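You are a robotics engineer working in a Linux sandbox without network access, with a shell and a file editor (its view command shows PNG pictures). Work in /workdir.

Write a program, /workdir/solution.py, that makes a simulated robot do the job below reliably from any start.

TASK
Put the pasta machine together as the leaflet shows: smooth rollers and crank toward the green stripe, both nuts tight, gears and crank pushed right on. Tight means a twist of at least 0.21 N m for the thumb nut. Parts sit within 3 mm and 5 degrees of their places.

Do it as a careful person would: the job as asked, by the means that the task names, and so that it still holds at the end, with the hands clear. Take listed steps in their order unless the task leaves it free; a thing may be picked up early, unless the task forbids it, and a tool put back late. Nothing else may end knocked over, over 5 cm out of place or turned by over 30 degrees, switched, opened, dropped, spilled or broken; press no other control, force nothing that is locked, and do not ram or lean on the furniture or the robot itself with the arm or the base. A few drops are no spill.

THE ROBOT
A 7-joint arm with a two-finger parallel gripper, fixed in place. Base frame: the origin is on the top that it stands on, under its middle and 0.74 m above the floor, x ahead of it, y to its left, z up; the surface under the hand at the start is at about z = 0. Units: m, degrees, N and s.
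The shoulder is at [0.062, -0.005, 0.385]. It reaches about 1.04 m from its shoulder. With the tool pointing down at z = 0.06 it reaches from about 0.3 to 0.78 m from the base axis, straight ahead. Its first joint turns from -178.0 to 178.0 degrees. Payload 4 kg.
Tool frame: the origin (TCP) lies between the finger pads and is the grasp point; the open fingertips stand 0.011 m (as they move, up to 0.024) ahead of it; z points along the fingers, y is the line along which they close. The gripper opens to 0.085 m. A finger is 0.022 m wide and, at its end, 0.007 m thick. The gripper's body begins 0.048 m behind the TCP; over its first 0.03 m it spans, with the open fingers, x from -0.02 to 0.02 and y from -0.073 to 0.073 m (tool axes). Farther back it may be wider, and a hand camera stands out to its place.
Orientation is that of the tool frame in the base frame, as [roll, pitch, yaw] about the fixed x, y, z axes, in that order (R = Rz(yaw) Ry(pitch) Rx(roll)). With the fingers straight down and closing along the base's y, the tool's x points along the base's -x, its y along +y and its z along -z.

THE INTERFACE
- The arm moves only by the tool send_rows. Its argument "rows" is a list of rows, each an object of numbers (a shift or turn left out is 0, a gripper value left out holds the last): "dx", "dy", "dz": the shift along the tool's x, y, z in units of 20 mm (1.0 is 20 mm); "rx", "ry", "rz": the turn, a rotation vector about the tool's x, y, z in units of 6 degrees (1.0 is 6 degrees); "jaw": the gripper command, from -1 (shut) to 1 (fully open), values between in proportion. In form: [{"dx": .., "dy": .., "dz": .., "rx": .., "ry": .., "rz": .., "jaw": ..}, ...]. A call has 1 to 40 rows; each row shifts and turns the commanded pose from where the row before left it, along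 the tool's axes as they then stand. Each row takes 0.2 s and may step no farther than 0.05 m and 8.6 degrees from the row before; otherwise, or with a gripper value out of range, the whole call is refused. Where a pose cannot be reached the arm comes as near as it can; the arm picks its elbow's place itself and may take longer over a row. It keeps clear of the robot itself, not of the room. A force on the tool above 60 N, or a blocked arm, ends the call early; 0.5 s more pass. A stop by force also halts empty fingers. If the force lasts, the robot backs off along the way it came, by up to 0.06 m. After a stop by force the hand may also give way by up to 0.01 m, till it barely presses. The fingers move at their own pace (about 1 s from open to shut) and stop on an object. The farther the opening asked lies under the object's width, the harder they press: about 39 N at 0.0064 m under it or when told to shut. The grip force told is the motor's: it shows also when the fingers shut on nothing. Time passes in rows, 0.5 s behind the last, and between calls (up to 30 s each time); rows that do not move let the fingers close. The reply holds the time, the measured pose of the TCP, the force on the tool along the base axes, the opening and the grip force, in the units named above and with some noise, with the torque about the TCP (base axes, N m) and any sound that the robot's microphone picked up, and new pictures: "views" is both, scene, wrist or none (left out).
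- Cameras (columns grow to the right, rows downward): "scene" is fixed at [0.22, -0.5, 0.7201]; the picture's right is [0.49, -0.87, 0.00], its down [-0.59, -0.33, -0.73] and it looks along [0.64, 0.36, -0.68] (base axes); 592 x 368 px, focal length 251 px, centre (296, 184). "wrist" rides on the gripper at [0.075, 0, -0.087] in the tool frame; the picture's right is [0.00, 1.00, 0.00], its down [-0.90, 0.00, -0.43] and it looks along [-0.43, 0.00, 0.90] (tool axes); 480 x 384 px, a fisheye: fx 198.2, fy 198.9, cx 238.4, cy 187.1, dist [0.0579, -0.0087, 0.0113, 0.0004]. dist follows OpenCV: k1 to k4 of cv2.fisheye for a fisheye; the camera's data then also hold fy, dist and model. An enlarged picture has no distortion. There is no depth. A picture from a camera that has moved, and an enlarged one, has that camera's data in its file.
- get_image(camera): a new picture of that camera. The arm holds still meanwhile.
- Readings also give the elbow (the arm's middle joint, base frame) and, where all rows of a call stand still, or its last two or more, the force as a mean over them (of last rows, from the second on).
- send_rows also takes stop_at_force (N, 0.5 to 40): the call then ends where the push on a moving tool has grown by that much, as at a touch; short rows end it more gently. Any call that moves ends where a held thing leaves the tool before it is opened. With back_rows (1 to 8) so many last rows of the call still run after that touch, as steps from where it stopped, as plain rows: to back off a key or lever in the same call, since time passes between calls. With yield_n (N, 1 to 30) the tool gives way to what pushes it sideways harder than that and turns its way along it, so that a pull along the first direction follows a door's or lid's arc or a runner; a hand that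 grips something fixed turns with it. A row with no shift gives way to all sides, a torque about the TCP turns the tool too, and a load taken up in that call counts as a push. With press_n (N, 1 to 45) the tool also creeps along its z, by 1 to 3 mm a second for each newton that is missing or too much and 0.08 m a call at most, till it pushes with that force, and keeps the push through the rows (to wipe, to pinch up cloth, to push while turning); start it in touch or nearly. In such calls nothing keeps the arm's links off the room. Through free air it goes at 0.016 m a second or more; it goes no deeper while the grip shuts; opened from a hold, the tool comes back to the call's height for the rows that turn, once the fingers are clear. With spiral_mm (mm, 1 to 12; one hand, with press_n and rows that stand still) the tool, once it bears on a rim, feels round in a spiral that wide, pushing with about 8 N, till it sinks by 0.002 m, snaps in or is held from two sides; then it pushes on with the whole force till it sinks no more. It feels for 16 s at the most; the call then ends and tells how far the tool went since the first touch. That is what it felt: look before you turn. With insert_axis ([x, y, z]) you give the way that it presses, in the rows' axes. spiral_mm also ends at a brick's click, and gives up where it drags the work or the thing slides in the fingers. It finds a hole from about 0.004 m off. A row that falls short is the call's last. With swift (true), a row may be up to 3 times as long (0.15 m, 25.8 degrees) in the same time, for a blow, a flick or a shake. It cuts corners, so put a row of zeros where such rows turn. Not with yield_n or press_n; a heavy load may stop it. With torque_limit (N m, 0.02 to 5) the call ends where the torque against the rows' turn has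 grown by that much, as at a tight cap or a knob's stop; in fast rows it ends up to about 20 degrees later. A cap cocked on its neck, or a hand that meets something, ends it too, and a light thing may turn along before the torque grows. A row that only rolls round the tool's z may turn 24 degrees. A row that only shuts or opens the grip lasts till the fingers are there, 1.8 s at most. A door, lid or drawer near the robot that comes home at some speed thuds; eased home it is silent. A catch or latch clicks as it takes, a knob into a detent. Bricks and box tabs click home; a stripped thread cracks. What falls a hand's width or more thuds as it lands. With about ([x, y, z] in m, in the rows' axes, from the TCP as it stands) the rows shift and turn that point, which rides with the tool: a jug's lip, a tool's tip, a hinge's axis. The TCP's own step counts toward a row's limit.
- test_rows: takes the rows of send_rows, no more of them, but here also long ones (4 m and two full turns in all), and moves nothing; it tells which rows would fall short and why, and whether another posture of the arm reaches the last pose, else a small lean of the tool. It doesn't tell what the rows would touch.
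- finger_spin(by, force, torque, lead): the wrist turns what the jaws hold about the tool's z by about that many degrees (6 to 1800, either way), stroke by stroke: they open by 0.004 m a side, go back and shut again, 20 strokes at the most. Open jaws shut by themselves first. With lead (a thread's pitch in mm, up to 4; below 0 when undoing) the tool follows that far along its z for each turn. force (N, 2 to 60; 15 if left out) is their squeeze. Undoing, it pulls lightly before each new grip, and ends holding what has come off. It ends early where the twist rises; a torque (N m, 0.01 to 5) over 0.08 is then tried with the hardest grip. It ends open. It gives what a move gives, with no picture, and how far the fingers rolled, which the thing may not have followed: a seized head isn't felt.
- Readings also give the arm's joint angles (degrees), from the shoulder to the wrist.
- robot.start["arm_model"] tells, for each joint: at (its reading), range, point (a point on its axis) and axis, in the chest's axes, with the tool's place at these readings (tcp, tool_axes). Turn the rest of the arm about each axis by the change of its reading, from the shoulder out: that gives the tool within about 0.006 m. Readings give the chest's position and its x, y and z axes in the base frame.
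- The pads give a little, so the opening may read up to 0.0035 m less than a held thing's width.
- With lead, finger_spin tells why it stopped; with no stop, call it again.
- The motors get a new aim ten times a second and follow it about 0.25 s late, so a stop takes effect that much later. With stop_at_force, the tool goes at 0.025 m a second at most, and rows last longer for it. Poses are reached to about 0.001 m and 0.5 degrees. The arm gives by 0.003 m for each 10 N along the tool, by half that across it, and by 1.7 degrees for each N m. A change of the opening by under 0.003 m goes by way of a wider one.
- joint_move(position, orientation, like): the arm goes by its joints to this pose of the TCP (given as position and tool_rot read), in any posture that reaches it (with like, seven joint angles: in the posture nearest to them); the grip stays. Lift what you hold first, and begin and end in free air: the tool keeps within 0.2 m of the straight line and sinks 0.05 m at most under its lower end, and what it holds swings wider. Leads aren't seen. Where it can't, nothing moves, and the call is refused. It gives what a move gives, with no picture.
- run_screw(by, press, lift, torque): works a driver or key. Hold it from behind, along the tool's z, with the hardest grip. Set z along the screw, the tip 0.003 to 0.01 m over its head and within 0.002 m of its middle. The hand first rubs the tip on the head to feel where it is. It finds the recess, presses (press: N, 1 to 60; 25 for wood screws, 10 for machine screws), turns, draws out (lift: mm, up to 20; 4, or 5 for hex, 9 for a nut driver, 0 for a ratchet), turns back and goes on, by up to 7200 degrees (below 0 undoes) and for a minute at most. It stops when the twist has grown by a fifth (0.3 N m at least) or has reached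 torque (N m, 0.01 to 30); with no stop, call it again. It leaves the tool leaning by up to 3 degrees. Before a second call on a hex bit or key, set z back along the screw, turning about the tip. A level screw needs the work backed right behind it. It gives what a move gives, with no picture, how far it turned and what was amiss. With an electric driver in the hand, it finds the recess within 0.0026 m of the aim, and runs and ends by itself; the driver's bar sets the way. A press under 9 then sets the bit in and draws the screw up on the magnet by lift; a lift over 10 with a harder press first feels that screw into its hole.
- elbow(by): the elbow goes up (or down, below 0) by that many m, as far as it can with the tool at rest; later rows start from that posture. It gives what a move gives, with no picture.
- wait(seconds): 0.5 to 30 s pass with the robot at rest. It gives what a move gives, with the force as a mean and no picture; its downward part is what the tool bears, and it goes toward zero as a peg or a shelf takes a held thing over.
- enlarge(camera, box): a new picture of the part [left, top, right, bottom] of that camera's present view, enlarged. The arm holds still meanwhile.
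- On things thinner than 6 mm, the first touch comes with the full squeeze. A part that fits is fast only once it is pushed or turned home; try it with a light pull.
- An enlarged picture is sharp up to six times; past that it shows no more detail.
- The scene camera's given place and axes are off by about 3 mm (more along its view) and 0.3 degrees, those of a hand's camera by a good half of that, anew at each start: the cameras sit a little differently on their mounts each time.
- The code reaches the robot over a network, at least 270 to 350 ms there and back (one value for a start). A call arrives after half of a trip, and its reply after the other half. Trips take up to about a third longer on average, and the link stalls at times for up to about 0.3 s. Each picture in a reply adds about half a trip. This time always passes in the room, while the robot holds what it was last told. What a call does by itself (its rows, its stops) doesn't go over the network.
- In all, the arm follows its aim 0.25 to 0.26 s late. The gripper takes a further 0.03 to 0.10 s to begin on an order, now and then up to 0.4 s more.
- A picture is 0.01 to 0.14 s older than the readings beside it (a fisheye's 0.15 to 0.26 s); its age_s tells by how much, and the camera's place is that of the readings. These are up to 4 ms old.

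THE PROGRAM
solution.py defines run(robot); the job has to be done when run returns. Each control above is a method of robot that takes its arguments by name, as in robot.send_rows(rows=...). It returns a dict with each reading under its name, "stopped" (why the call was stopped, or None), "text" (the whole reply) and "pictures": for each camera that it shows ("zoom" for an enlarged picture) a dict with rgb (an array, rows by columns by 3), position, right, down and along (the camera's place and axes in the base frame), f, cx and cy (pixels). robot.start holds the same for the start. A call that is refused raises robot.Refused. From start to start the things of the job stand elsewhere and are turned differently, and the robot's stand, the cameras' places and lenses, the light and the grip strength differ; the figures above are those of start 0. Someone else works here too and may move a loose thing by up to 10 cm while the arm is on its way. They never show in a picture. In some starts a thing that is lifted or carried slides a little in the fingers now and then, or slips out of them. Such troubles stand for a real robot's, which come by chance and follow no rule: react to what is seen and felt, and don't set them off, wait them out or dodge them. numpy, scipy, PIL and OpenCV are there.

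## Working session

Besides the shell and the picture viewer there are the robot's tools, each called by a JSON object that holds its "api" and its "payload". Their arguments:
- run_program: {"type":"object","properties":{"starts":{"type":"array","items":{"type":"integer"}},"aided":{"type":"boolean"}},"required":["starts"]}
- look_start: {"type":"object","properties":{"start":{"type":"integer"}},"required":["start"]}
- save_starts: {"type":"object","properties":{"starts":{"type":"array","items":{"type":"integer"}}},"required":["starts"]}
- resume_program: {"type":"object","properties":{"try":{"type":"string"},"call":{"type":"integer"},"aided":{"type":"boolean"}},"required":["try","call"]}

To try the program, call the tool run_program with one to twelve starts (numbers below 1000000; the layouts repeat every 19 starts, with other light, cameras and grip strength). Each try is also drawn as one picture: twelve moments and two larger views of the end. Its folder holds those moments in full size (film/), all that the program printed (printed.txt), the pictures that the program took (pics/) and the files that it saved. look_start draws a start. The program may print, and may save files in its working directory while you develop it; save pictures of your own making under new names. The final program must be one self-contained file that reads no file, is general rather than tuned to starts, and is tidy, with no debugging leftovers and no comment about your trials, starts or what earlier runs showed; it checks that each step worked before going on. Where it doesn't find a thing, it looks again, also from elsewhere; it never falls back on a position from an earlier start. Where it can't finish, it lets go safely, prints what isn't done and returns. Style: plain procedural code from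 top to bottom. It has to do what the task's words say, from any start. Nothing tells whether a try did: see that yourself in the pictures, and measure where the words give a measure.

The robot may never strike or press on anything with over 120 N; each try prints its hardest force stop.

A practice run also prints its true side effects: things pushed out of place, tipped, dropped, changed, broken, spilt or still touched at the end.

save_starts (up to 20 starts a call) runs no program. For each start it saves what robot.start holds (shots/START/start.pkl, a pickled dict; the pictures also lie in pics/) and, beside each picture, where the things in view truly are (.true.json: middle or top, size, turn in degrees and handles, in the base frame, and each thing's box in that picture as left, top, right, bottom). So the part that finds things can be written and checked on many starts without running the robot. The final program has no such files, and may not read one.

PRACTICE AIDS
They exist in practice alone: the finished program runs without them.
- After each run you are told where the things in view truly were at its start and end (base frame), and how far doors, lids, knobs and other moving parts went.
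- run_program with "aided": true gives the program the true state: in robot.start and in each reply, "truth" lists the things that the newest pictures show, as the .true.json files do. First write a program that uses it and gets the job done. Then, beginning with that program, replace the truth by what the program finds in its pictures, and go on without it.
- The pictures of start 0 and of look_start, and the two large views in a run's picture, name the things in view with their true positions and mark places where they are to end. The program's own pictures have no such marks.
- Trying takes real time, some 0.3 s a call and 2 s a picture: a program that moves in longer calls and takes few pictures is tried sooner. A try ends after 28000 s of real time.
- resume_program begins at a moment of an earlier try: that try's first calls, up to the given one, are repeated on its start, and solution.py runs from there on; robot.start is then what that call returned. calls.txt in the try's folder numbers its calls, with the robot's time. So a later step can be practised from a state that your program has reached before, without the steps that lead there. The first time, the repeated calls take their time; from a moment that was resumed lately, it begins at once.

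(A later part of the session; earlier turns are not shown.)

View /workdir/tmp/a.png

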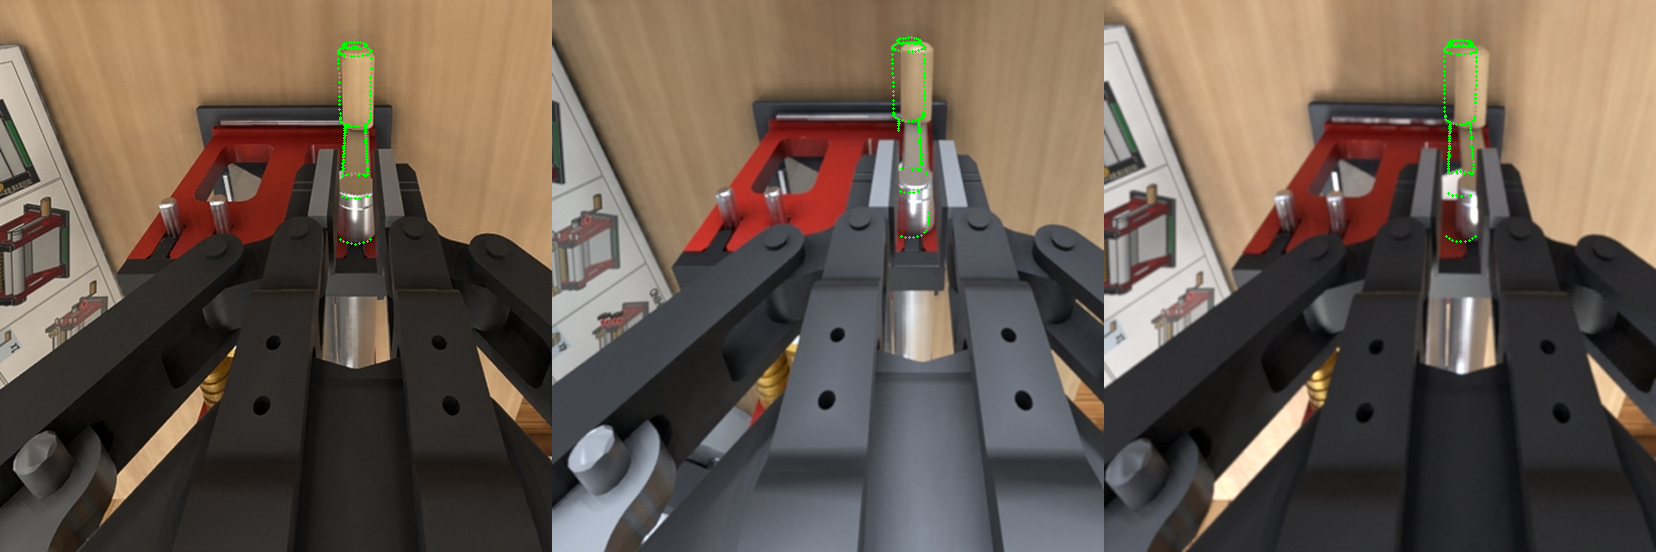

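```bash
cd /workdir && wc -l src/*.py
```

```text
    88 src/a_geo.py
   233 src/b_shapes.py
    85 src/c_arm.py
   166 src/d_travel.py
    61 src/dbg.py
   226 src/e_see.py
   162 src/f_machine.py
   290 src/g_survey.py
   281 src/g_zstray.py
   294 src/h_plan.py
   268 src/i_hand.py
   298 src/j_steps.py
    29 src/k_main.py
  2481 total
```

```bash
cd /workdir && cat src/j_steps.py
```

```text
# ---------------------------------------------------------------- the leaflet's steps

STUD_TOP, SHAFT_END, FRAME_FACE, AXIS = 170, 108, 88, 115
# The parts in the leaflet's order, with their places on the base (mm; x along the rollers, y away from the stripe).
BUILD = [("frame", -80, 0, 10), ("frame", 80, 0, 10), ("chute", 0, 0, 10), ("smooth", 0, -47, 103), ("smooth", 0, -22, 103),
         ("grooved", 0, 22, 103), ("grooved", 0, 47, 103), ("bar", -80, 0, 120.5), ("bar", 80, 0, 120.5), ("tie", 0, 0, 143),
         ("nut", -80, 0, 153), ("nut", 80, 0, 153), ("wheel", -95, -47, 103), ("wheel", -95, -22, 103),
         ("wheel", -95, 22, 103), ("wheel", -95, 47, 103), ("crank", 88, -47, 105)]


def crank_at(x, roll):
    return S["machine"] @ shift(x * MM, -0.047, AXIS * MM) @ turn(X, roll) @ shift(z=-0.01)


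def place_of(step):
    kind, x, y, z = BUILD[step]
    return crank_at(x, -90) if kind == "crank" else S["machine"] @ shift(x * MM, y * MM, z * MM)


def found_in_place(step):
    """The part that is already where a step wants it, or None; a nut, a gear or the crank need only be on its stud or shaft."""
    kind, x = BUILD[step][:2]
    outward = np.outer(np.arange(0, 0.017, 0.002), {"nut": 0.6 * Z, "wheel": -X, "crank": X}.get(kind, 0 * X))
    for part in S["parts"]:
        if family(part["kind"]) == family(kind) and (part["fitted"] or part["astray"]):
            T = part["pose"] @ inv(ON_RIM) if part["kind"] == "gear" else part["pose"]
            if min(unlike(kind, T, place_of(step) @ shift(*out)) for out in outward) < (0.01 if kind == "crank" else 0.0035):
                return part
    return None


def make_room(step):
    """Lay down parts that fell while they were shifted; shift each that the step's part would shut in, while it can be reached."""
    built = [placed(place_of(k), SHAPES[BUILD[k][0]]["boxes"]) for k in range(len(BUILD))]
    ground = [obstacles(kinds=("base", "leaflet"))]
    for kind in sorted({family(kind) for kind, *place in BUILD[step + 1:]}):
        for part in loose_parts(kind):
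            if part["astray"]:
                if kind != family(BUILD[step][0]) and in_sight(part):
                    lay_down(part)
                continue
            ways = shifting_grasps(part["kind"])
            if can_pick(part["kind"], part["pose"], [way for way in ways if way["cost"] < 55], joined(ground + built[:step + 1])):
                continue
            if can_pick(part["kind"], part["pose"], ways, joined(ground + built[:step])) and in_sight(part):
                shift_aside(part, [way for way in ways if way["cost"] < 15], joined([obstacles(part)] + built))


def height_over(goal):
    """How far the held part still is from its goal, along the way in."""
    return ((S["tool"] @ S["grip"])[:3, 3] - goal["pose"][:3, 3]) @ unit(goal["entry"])


def pose_over(goal, height):
    return shift(*unit(goal["entry"]) * height) @ goal["pose"] @ inv(S["grip"])


def advance(goal, until, force, mouths=()):
    """Move the held part straight along its way in, slowly past each mouth, till it is so far from the goal."""
    heights = [height_over(goal)]
    while len(heights) == 1 or abs(heights[-1] - until) > 1e-6:
        step = 0.0015 if any(-0.003 < heights[-1] - mouth < 0.008 for mouth in mouths) else 0.005
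        heights.append(heights[-1] + np.clip(until - heights[-1], -step, step))
    follow([shift(*unit(goal["entry"]) * (height - heights[0])) @ S["tool"] for height in heights[1:]], stop_at_force=force)
    still_holding()


def feel_for_hole(goal):
    axis = S["tool"][:3, :3].T @ -unit(goal["entry"])
    send([{"dz": 0.0}] * 10, press_n=8, spiral_mm=3, insert_axis=axis.tolist())
    still_holding()


def slide_in(goal, mouths, slack, beyond):
    """Move the held part in past each mouth that it may catch on; returns whether it got to within the slack."""
    if not follow([pose_over(goal, mouths[0] + 0.005)], step=0.005, rest=1, stop_at_force=6):
        settle(pose_over(goal, mouths[0] + 0.005))
    still_holding()
    for attempt, force in enumerate((4.5, 7, 7, 8)):
        advance(goal, -beyond, force, mouths)
        log("  in", "%.1f" % (height_over(goal) / MM))
        if height_over(goal) < slack or (attempt > 0 and check_grip()):
            return height_over(goal) < slack
        if attempt in (1, 2) or (attempt == 0 and any(abs(height_over(goal) - mouth) < 0.003 for mouth in mouths[:-1])):
            feel_for_hole(goal)
    return height_over(goal) < slack + 0.002


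def insert(goal, mouths, slack=0.0018, beyond=0.003):
    """Bring the held part to its goal; where it catches, back out, look and try again."""
    for attempt in range(3):
        bring(goal)
        if slide_in(goal, mouths, slack, beyond):
            log("  seat", S["held"]["kind"], fmt(inv(goal["pose"]) @ S["tool"] @ S["grip"]))
            return
        advance(goal, np.linalg.norm(goal["entry"]), 25)
    raise Trouble("it did not go in")


def leave_at(T):
    """Let go of the held part and list it as fitted."""
    part = S["held"]
    let_go()
    part.update(pose=T, fitted=True, astray=False)
    return part


def set_on_studs(kind, x, z):
    """Slide a frame, a bearing bar or the tie bar down the studs."""
    over = STUD_TOP + (26 if kind == "frame" else 12) - z
    goal = fetch(kind, [goal_at(x, 0, z, turned, (0, 0, over)) for turned in BOTH_WAYS])
    lugs = 13.5 * MM * (kind == "bar")
    insert(goal, [(STUD_TOP - z) * MM - lugs] + ([lugs + 0.002] if lugs else []) + [0], 0.0018 if kind == "frame" else 0.004)
    return leave_at(goal["pose"])


def set_chute():
    goal = fetch("chute", [goal_at(0, 0, 10, turned, (0, 0, 170)) for turned in BOTH_WAYS])
    insert(goal, [0.004, 0])
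    return leave_at(goal["pose"])


def set_roller(kind, y):
    """Lower a roller into its slots; beside another the hand leans away from that, and lets go a little early if it must."""
    goals = [goal_at(0, y, AXIS + higher, turn(X, roll) @ turned @ shift(z=-0.012), (0, 0, 42 - higher), abs(roll) / 3 + 3 * higher)
             for turned in BOTH_WAYS for roll in (0, -20, -28, -35, -45, -55, 20, 35, 45) for higher in (0, 3, 6, 9, 12)]
    goal = fetch(kind, goals)
    still_in = np.linalg.norm(goal["entry"]) - 0.042
    insert(goal, [0.029 + still_in, 0.02 + still_in, 0], 0.006, 0.001)
    return leave_at(S["machine"] @ shift(0, y * MM, 0.103))


def set_nut(x):
    """Set a nut on its stud; the fingers stay on it."""
    goal = fetch("nut", [goal_at(x, 0, 153, turn(Z, yaw), (0, 0, 29)) for yaw in range(0, 360, 18)])
    insert(goal, [0.017, 0.009], 0.011)
    return S["held"]


def set_gear(y):
    """Set a gear on the end of its shaft."""
    goal = fetch("wheel", [goal_at(-SHAFT_END - 1, y, AXIS, turned @ shift(z=-0.012), (-15, 0, 0)) for turned in BOTH_WAYS])
    insert(goal, [0.006, 0], -0.001, 0.0025)
    return leave_at(goal["pose"])


def set_crank():
    """Set the crank on the front roller's shaft, its arm level or nearly so, and lead it by its handle till it hangs down."""
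    goals = []
    for rise in (30, 20, 10, 0, -10):
        for roll, hanging in ((rise, -90), (180 - rise, 270)):
            handle = np.array([apply(crank_at(91, angle), (0, 0.07, 0.01)) for angle in np.linspace(roll, hanging, 13)])
            goals.append({"pose": crank_at(91, roll), "cost": abs(rise) / 5, "entry": S["machine"][:3, 0] * 0.027,
                          "onward": handle - handle[0]})
    goal = fetch("crank", goals)
    insert(goal, [0.017, 0], 0.003, 0.002)
    path = [shift(*move) @ pose_over(goal, height_over(goal)) for move in goal["onward"]]
    for k in range(0, 12, 3):
        follow(path[k + 1:k + 4], step=0.004, stop_at_force=15)
    settle(path[-1])
    part = leave_at(crank_at(91, -90))
    part["kind"] = "crank"
    return part


def set_part(kind, x, y, z):
    if kind == "chute":
        return set_chute()
    if kind in ("smooth", "grooved"):
        return set_roller(kind, y)
    if kind == "nut":
        return set_nut(x)
    if kind == "wheel":
        return set_gear(y)
    return set_crank() if kind == "crank" else set_on_studs(kind, x, z)


def tighten(part, seat):
    """Spin a nut down its stud, asking for a little less twist once the fingers only slip; returns whether it came tight."""
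    if S["held"] is None:
        way = min(grasps("nut"), key=lambda way: apart(seat @ way["pose"], S["tool"])[1])
        S["grip"] = inv(way["pose"])
        set_gap(way["width"] + OPEN)
        travel(shift(z=0.04) @ seat @ way["pose"])
        follow([seat @ way["pose"]], step=0.005, stop_at_force=5)
    S["held"], tight = None, False
    part.update(pose=seat, fitted=True, astray=False)
    for torque in (0.3, 0.3, 0.3, 0.26, 0.24, 0.23, 0.22, 0.22):
        why = note(S["robot"].finger_spin(by=1800, force=20, torque=torque, lead=1.25))["stopped"] or ""
        height = (S["tool"] @ S["grip"])[2, 3] - seat[2, 3]
        log("  nut over %.1f" % (height / MM), torque, why)
        slipped_at = re.search(r"about ([\d.]+) N m", why)
        tight = height < 0.0065 and ("rose to the torque" in why or bool(slipped_at) and float(slipped_at.group(1)) >= torque)
        if tight or height < -0.005 or "nothing" in why:
            break
    raised = S["tool"] @ shift(z=-0.04)
    follow([raised, raised @ turn(Z, np.clip(S["joints"][6] + 60, -90, 0))], step=0.012)
    return tight


def push_home(side, y, home):
    """Push a part along its shaft with the sides of the fingers; returns whether they met its face at home (mm from the middle)."""
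    poses = [[S["machine"] @ shift(side * (x + 11) * MM, y * MM, 0.108) @ turn(Z, yaw) @ DOWN @ shift(z=-fingertip(0.012))
              for x in (home + 20, home - 5)] for yaw in (0, 180)]
    poses = [pair for pair in poses if all(joints_for(T) is not None for T in pair)]
    if not poses:
        raise Trouble("it cannot be reached to be pushed on")
    outside, inside = min(poses, key=lambda pair: apart(pair[0], S["tool"])[1])
    set_gap(0.012)
    travel(shift(z=0.03) @ outside)
    follow([outside], step=0.005, rest=1, stop_at_force=5)
    for force in (5, 8, 11):
        follow([inside], step=0.0015, stop_at_force=force)
        reached = side * apply(inv(S["machine"]), S["tool"][:3, 3])[0] / MM - 11
        log("  pushed to %.1f" % reached)
        if reached < home + 1.2:
            break
    follow([outside, shift(z=0.04) @ outside], step=0.01)
    return home - 3 < reached < home + 2


def fasten(part, step):
    """Tighten a nut, or push a gear or the crank right on; returns whether that was felt to work."""
    kind, x, y, z = BUILD[step]
    if kind == "nut":
        return tighten(part, place_of(step))
    felt = kind not in ("wheel", "crank") or push_home(np.sign(x), y, FRAME_FACE + (28 if kind == "crank" else 14))
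    part.update(kind=kind, pose=place_of(step), fitted=True, astray=False)
    return felt


def shown_in_place(part, views):
    """Whether the views show the machine where it stood and the part in its place."""
    machine, whole = fit(machine_shape(), S["machine"], views)
    free = np.eye(6)[:4 if part["kind"] == "crank" else 3]
    seen, share = fit_close(part["kind"], part["pose"], views, free, others_than(part), 0.002)
    log("  check", part["kind"], fmt(inv(part["pose"]) @ seen), "%.2f" % share, "machine", fmt(inv(S["machine"]) @ machine), "%.2f" % whole, len(views))
    moved = middle_of(dict(part, pose=seen)) - middle_of(part)
    aside = [np.linalg.norm(np.cross(moved, unit(middle_of(part) - camera_of(view)[:3, 3]))) for view in views]
    return max(aside + [apart(machine, S["machine"])[0]]) < 0.003 and whole > 0.35 and share > (0.4 if part["kind"] == "crank" else 0.55)


def seen_in_place(part):
    corners = np.vstack([corners_of(SHAPES[part["kind"]], part["pose"], 0.01), corners_of(SHAPES["base"], S["machine"])])
    return shown_in_place(part, [photograph(corners)])


def look_for_anew(part):
    """Find the machine again, look at a doubtful part from several sides and, if it is not in its place, search for it."""
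    locate_machine()
    if not shown_in_place(part, views_round(middle_of(part), 0.1)):
        find_again(part["kind"], [forget(part)])


def recover(mishap):
    """Find a part that was dropped; after any other mishap, free the hand and look over the machine and the table anew."""
    log("MISHAP", repr(mishap), S["held"] and S["held"]["kind"])
    if S["held"]:
        part = put_back()
        find_again(part["kind"], [forget(part)])
    if not isinstance(mishap, Dropped):
        locate_machine()
        survey()


def build_step(step):
    """Do one of the leaflet's steps and check it; after a mishap, begin the step anew."""
    mishap, patience = None, 8
    while patience > 0:
        try:
            if mishap is not None:
                recover(mishap)
                mishap = None
            found = found_in_place(step)
            if found is None:
                make_room(step)
            part = found or set_part(*BUILD[step])
            if fasten(part, step) and (found or seen_in_place(part)):
                return
            patience -= 2
            look_for_anew(part)
        except Trouble as trouble:
            mishap = trouble
            patience -= 1 if isinstance(trouble, Dropped) else 3
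    raise mishap or Trouble("it would not go right into its place")


def check_gears():
    """Look at the gears once more, now that the crank is on, and put right any that has come off."""
    T = look_from(apply(S["machine"], (-0.11, 0, 0.11)), 0.22)
    if T is not None:
        travel(T)
    steps = [step for step, (kind, *place) in enumerate(BUILD) if kind == "wheel"]
    for step in [step for step in steps if not seen_in_place(found_in_place(step))]:
        look_for_anew(found_in_place(step))
        build_step(step)
```

```bash
cd /workdir && cat src/a_geo.py src/c_arm.py src/d_travel.py src/k_main.py m1.py
```

```text
import contextlib
import functools
import itertools
import re

import cv2
import numpy as np
from scipy.ndimage import gaussian_filter, maximum_filter
from scipy.spatial.transform import Rotation

X, Y, Z = np.eye(3)
MM = 0.001

# The robot, its last reading, the hand camera's correction and all that is known of the table.
S = {}


class Trouble(Exception):
    """A step did not work."""


class Dropped(Trouble):
    """The part has left the fingers."""


# ---------------------------------------------------------------- poses (4 x 4 matrices)

def unit(v):
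    return v / np.maximum(np.linalg.norm(v, axis=-1, keepdims=True), 1e-12)


def shift(x=0.0, y=0.0, z=0.0):
    T = np.eye(4)
    T[:3, 3] = x, y, z
    return T


def turn(axis, degrees):
    x, y, z = axis
    K = np.array([[0, -z, y], [z, 0, -x], [-y, x, 0]])
    a = np.radians(degrees)
    T = np.eye(4)
    T[:3, :3] += np.sin(a) * K + (1 - np.cos(a)) * K @ K
    return T


def pose(place, axes):
    T = shift(*place)
    T[:3, :3] = axes
    return T


def twist(v):
    return pose(v[:3], Rotation.from_rotvec(v[3:]).as_matrix())


def untwist(T):
    return np.r_[T[:3, 3], Rotation.from_matrix(T[:3, :3]).as_rotvec()]


def inv(T):
    return pose(-T[:3, :3].T @ T[:3, 3], T[:3, :3].T)


def apply(T, points):
    return np.asarray(points) @ T[:3, :3].T + T[:3, 3]


def flat(x, y, yaw, z=0.0):
    return shift(x, y, z) @ turn(Z, yaw)


def heading(T):
    return np.degrees(np.arctan2(T[1, 0], T[0, 0]))


def apart(A, B):
    """Distance (m) and angle (degrees) between two poses."""
    d = untwist(inv(A) @ B)
    return np.linalg.norm(d[:3]), np.degrees(np.linalg.norm(d[3:]))


def across(axis):
    u = unit(np.cross(axis, Z if abs(axis[2]) < 0.9 else X))
    return u, np.cross(axis, u)


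DOWN = turn(Y, 180)


# ---------------------------------------------------------------- the arm

SHOULDER = np.array([0.06, 0.0, 0.385])
UPPER_ARM, FOREARM, HAND = 0.4208, 0.3143, 0.3096
JOINT_LOW = np.array([-115, -15, -170, 16, -120, 10, -163])
JOINT_HIGH = np.array([86, 120, 170, 142, 120, 113, 163])
CAMERA = pose([0.075, 0, -0.087], [[0, -0.9021, -0.4315], [1, 0, 0], [0, -0.4315, 0.9021]])


def joints_for(T, slack=0):
    """Elbow-up joint angles for a tool pose, or None where it is out of easy reach."""
    w = T[:3, 3] - HAND * T[:3, 2] - SHOULDER
    d = np.linalg.norm(w)
    if not 0.2 < d < UPPER_ARM + FOREARM:
        return None
    j1 = np.degrees(np.arctan2(w[1], w[0]))
    j2 = 90 - np.degrees(np.arcsin(w[2] / d) + np.arccos((UPPER_ARM**2 + d * d - FOREARM**2) / (2 * UPPER_ARM * d)))
    j4 = 180 - np.degrees(np.arccos((UPPER_ARM**2 + FOREARM**2 - d * d) / (2 * UPPER_ARM * FOREARM)))
    W = (turn(Z, j1) @ turn(Y, j2 + j4))[:3, :3].T @ T[:3, :3]
    j5 = -np.degrees(np.arctan2(W[1, 2], W[0, 2]))
    j6 = np.degrees(np.arccos(np.clip(W[2, 2], -1, 1)))
    j7 = np.degrees(np.arctan2(W[2, 1], W[2, 0]))
    q = np.array([j1, j2, 0, j4, j5, j6, j7])
    slack = slack * np.array([1, 1, 1, 1, 4, 1, 1])
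    return q if np.all((q > JOINT_LOW - slack) & (q < JOINT_HIGH + slack)) else None


def tool_at(q):
    T = shift(*SHOULDER) @ turn(Z, q[0]) @ turn(Y, q[1]) @ shift(z=UPPER_ARM) @ turn(Z, -q[2])
    T = T @ turn(Y, q[3]) @ shift(z=FOREARM) @ turn(Z, -q[4]) @ turn(Y, q[5])
    return T @ turn(Z, 180 - q[6]) @ shift(z=HAND)


def note(reply):
    """Keep the readings of a reply."""
    S["reply"] = reply
    S["tool"] = pose(reply["position"], Rotation.from_euler("xyz", reply["tool_rot"], degrees=True).as_matrix())
    S["gap"] = reply["finger_gap"]
    S["force"] = np.array(reply["contact_force"])
    S["joints"] = np.array(reply["joint angles"])
    trace(reply)
    return reply


def rows_between(A, B, step, swing):
    distance, angle = apart(A, B)
    n = int(max(1, np.ceil(distance / step), np.ceil(angle / swing)))
    d = untwist(inv(A) @ B)
    rows = []
    for i in range(n):
        move = Rotation.from_rotvec(-d[3:] * i / n).apply(d[:3]) / n / 0.02
        spin = np.degrees(d[3:]) / n / 6
        rows.append(dict(zip(("dx", "dy", "dz", "rx", "ry", "rz"), np.r_[move, spin].tolist())))
    return rows


def send(rows, **options):
    for i in range(0, len(rows), 40):
        reply = note(S["robot"].send_rows(rows=rows[i:i + 40], **options))
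        if reply["stopped"]:
            break
    return reply["stopped"]


def follow(poses, step=0.04, swing=8.0, rest=0, **options):
    """Go through the poses in straight lines; returns why the arm stopped early, if it did."""
    rows = []
    for A, B in zip([S["tool"]] + poses[:-1], poses):
        rows += rows_between(A, B, step, swing)
    return send(rows + [{"dz": 0.0}] * rest, **options)


def holding():
    return -0.004 < S["gap"] - S["width"] < 0.0025


def still_holding():
    if S["held"] and not holding():
        raise Dropped("it slipped from the fingers")


def set_gap(gap):
    return send([{"jaw": float(np.clip(gap / 0.0425 - 1, -1, 1))}])


# ---------------------------------------------------------------- moving among the things

TABLE = box((-1500, 1500), (-1500, 1500), (-100, 0))
STAND = [box((-92, 122), (-132, 227), (0, 102)), box((8, 112), (-52, 52), (0, 450)), box((-100, -10), (125, 215), (0, 1200))]
# In the machine's axes: the table's top, and the room beside and behind it, which the hand stays out of.
TABLE_TOP = box((-590, 590), (-255, 380), (-30, 0))
BEYOND = [box((670 * side, 900 * side), (-700, 700), (0, 900)) for side in (-1, 1)] + [box((-700, 700), (480, 900), (0, 350))]


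def obstacles(without=None, floor=0.0, kinds=SHAPES):
    """All that the hand keeps clear of; loose things count as a little larger than they are."""
    groups = [placed(shift(z=floor), [TABLE]), placed(np.eye(4), STAND)] + ([placed(S["table"], BEYOND)] if "table" in S else [])
    for part in S["parts"]:
        if part is not S["held"] and part is not without and part["kind"] in kinds:
            middles, axes, halves = placed(part["pose"], SHAPES[part["kind"]]["boxes"])
            groups.append((middles, axes, halves + (0 if part["fitted"] else 0.002)))
    return joined(groups)


def tallest_loose():
    loose = [part for part in S["parts"] if not part["fitted"] and part is not S["held"] and part["kind"] != "leaflet"]
    return max([corners_of(SHAPES[part["kind"]], part["pose"])[:, 2].max() for part in loose] + [0.0])


def moving_boxes(T, gap, with_load=True):
    groups = [placed(T, hand_boxes(gap))]
    q = joints_for(T, 30)
    if q is not None:
        elbow = shift(*SHOULDER) @ turn(Z, q[0]) @ turn(Y, q[1]) @ shift(z=UPPER_ARM) @ turn(Y, q[3])
        groups.append(placed(elbow, [box((-48, 48), (-60, 60), (0, 314))]))
    if with_load and S["held"]:
        groups.append(placed(T @ S["grip"], SHAPES[S["held"]["kind"]]["boxes"]))
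    return joined(groups)


def lifted(T, height):
    """The pose raised, and moved in or out where the arm would be too short or too tightly folded."""
    T = shift(z=height) @ T
    w = T[:3, 3] - HAND * T[:3, 2] - SHOULDER
    out = np.hypot(w[0], w[1])
    within_reach = np.clip(out, *np.sqrt(np.maximum(np.array([0.27, 0.722]) ** 2 - w[2] ** 2, 0.01)))
    return shift(*w[:2] * (within_reach / out - 1)) @ T if height > 0 else T


def kept_low(path, lowest, gap, world):
    """The path brought down, so that a load is raised only where it has to pass over something."""
    heights = []
    for T in path:
        while T[2, 3] - 0.02 > lowest and joints_for(shift(z=-0.02) @ T) is not None:
            if clearance(moving_boxes(shift(z=-0.02) @ T, gap), world) < 0.022:
                break
            T = shift(z=-0.02) @ T
        heights.append(T[2, 3])
    heights = maximum_filter(np.r_[heights[:-1], path[-1][2, 3]], 5)
    heights = np.minimum(np.maximum.accumulate(heights), np.maximum.accumulate(heights[::-1])[::-1])
    return [shift(z=min(height - T[2, 3], 0)) @ T for height, T in zip(heights, path)]


def route(A, B, gap):
    """Poses from A to B, along the joints' own way and as low as is safely clear of everything."""
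    qa, qb = joints_for(A, 5), joints_for(B, 5)
    if qa is None or qb is None:
        return None
    far = np.linalg.norm(A[:2, 3] - B[:2, 3]) > 0.05
    things, world = obstacles(), obstacles(floor=tallest_loose() * far)
    n = int(np.clip(max(np.abs(qa - qb).max() / 7, apart(A, B)[0] / 0.025), 2, 60))
    level = [tool_at(qa + (qb - qa) * k / n) for k in range(n + 1)]
    ends = min(clearance(moving_boxes(T, gap), things) for T in (A, B))
    best = None
    for rise in np.arange(0, 0.36, 0.025):
        top = min(A[2, 3], B[2, 3]) + rise
        path = [lifted(T, max(top - T[2, 3], 0)) for T in level]
        if any(joints_for(T, 5) is None for T in path):
            continue
        legs = [T @ twist(untwist(inv(T) @ over) * k) for T, over in ((A, path[0]), (B, path[-1])) for k in (0.25, 0.5, 0.75)]
        if min(clearance(moving_boxes(T, gap), things) for T in legs) < min(ends, 0.003) - 0.002:
            continue
        room = min(clearance(moving_boxes(T, gap), world) for T in path)
        if best is None or room > best[0] + 0.002:
            best = room, path
        if room >= 0.022 or (room >= ends - 0.001 > 0.004 and not far):
            break
    if best is None or best[0] < min(0.008, ends - 0.001):
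        return None
    path = kept_low(best[1], min(A[2, 3], B[2, 3]), gap, world) if S["held"] else best[1]
    return [T for T in path if apart(T, A)[0] + apart(T, A)[1] > 1e-4] + [B]


def detour(A, B, gap):
    """Poses from A to B by way of a high pose near each of them, with the hand pointing down."""
    stops = []
    for T in (A, B):
        q = joints_for(T, 5)
        options = [] if q is None else [tool_at([q[0] + swing, 17, 0, 100, 0, 63, q[6] * share])
                                        for swing in (0, 25, -25, 50, -50) for share in (0.95, 0.5)]
        stops += itertools.islice((stop for stop in options if route(T, stop, gap)), 1)
    legs = [route(P, Q, gap) for P, Q in zip([A] + stops, stops + [B])]
    return sum(legs, []) if all(legs) else None


def swing_to(T, like=None):
    """Go to a pose by the joints, in the elbow-up posture or one like that given; both ends must be well clear."""
    angles = Rotation.from_matrix(T[:3, :3]).as_euler("xyz", degrees=True)
    like = joints_for(T, 8) if like is None else like
    try:
        note(S["robot"].joint_move(position=T[:3, 3].tolist(), orientation=angles.tolist(), like=like.tolist()))
    except S["robot"].Refused as refusal:
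        log("refused", refusal)
        return False
    return True


def unflip_wrist():
    """Turn a wrist back that has flipped over: high up and nearly straight, so that the hand hardly swings."""
    high = lifted(S["tool"], max(0.41 - S["tool"][2, 3], 0))
    if min(clearance(moving_boxes(T, 0.085), obstacles()) for T in (high, (S["tool"] + high) / 2)) < 0.003 or follow([high]):
        return
    log("UNFLIP")
    j5, j7 = np.sign(S["joints"][[4, 6]] + 1e-6)
    azimuth = np.clip(np.degrees(np.arctan2(high[1, 3], high[0, 3])), -30, 30)
    straight = tool_at([azimuth, 10, 0, 100, -40 * j5, 14, -90 * j7])
    swing_to(straight, np.array([azimuth, 10, 0, 100, 140 * j5, -14, 90 * j7]))
    swing_to(straight)


def tidy_arm():
    """Bring the arm back to its elbow-up posture where it has wandered from that."""
    if S["joints"][5] < 0 or abs(S["joints"][4]) > 135:
        unflip_wrist()
    q = joints_for(S["tool"], 45)
    if q is not None and np.abs(q - S["joints"]).max() > 25:
        note(S["robot"].elbow(by=0.3))


def travel(T):
    """Go to a pose over everything that is in the way."""
    for attempt in range(3):
        tidy_arm()
        start, gap = S["tool"], max(S["gap"], 0.012)
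        path = route(start, T, gap) or detour(start, T, gap)
        if path is None:
            raise Trouble("no clear way for the hand")
        stopped = follow(path, step=0.035, swing=7.5, rest=1)
        if stopped:
            send([{"dz": 0.0}] * 3)
        elif np.linalg.norm(S["force"]) > 10:
            stopped = "it met something"
            follow(path[-2::-1] + [start], step=0.035, swing=7.5)
        still_holding()
        if stopped:
            raise Trouble("the hand was stopped on its way: " + stopped)
        distance, angle = apart(S["tool"], T)
        if distance < 0.004 and angle < 2:
            return
    raise Trouble("the hand did not get there")


def settle(T):
    """Work off the error that is left after a move, where it is more than the joints' play."""
    for attempt in range(2):
        distance, angle = apart(S["tool"], T)
        if distance < 0.0008 and angle < 0.6:
            return
        follow([S["tool"] @ twist(untwist(inv(S["tool"]) @ T) * 0.7)], rest=1)


# ---------------------------------------------------------------- the job

def withdraw():
    """Let go safely of anything that is held, and raise the hand clear of the work."""
    if S["held"]:
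        put_back()
    with contextlib.suppress(Trouble):
        travel(lifted(S["tool"], max(0.32 - S["tool"][2, 3], 0)))


def run(robot):
    S.clear()
    S.update(robot=robot, parts=[], held=None, mount=np.zeros(6))
    note(robot.start)
    S["lens"] = view_of(robot.start["pictures"]["wrist"])
    to_do = ["fitting a " + NAMES[family(kind)] for kind, *place in BUILD] + ["the last check of the gears"]
    try:
        locate_machine()
        survey()
        for step in range(len(BUILD)):
            build_step(step)
            to_do.pop(0)
        check_gears()
        print("The pasta machine is put together.")
    except (Trouble, robot.Refused) as trouble:
        print("Stopped at %s: %s. Not done: %s." % (to_do[0], trouble, ", ".join(to_do)))
    withdraw()


def setup():
    locate_machine()
    survey()
    for p in S["parts"]: log("  part", p["kind"], fmt(inv(S["machine"]) @ p["pose"]), "%.2f" % p.get("score", 0))


def final():
    check_gears()
    withdraw()
    r = S["robot"].get_image(camera="scene")
    for t in r.get("truth") or []: log("  truth", t["name"], np.round(apply(inv(S["machine"]), t["centre"]) * 1000, 1), t.get("tilt"), t["yaw"], t.get("foot_top_z"))
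    print("done")
STEP_NAMES = "frame1 frame2 chute roller1 roller2 roller3 roller4 bar1 bar2 tie nut1 nut2 gear1 gear2 gear3 gear4 crank".split()
STEPS = [("setup", setup)] + [(n, functools.partial(build_step, k)) for k, n in enumerate(STEP_NAMES)] + [("final", final)]
_recover, _anew = recover, look_for_anew
def recover(mishap):
    print("mishap", S.get("step"), type(mishap).__name__[0], "" if isinstance(mishap, Dropped) else str(mishap)[:60], S["held"] and S["held"]["kind"])
    snap("mishap", (0, 0, 0), 0.4)
    _recover(mishap)
def look_for_anew(part):
    print("doubt", S.get("step")); log("DOUBT")
    _anew(part)


def run(robot):
    S.update(parts=[], held=None, mount=np.zeros(6))
    first = restore(robot)
    note(robot.start)
    if first is None:
        S["lens"] = view_of(robot.start["pictures"]["wrist"])
        S["scene"] = {k: v for k, v in view_of(robot.start["pictures"]["scene"]).items() if k not in ("rgb", "tones")}
    elif "machine" in S:
        S.setdefault("table", S["machine"])
        for p in S["parts"]: p.setdefault("astray", False)
    names = [n for n, f in STEPS]
    try:
        for name, step in STEPS[names.index(first) if first else 0:names.index(LAST) + 1 if "LAST" in globals() else None]:
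            S["step"] = name
            mark(name)
            step()
        mark("end")
    except Exception as e:
        import traceback
        log("TROUBLE", traceback.format_exc()); print("TROUBLE", name, repr(e))
        dump()
        snap("trouble", (0, 0, 0), 0.5); keep("trouble", S["robot"].get_image(camera="wrist")["pictures"]["wrist"])
    dump()
```

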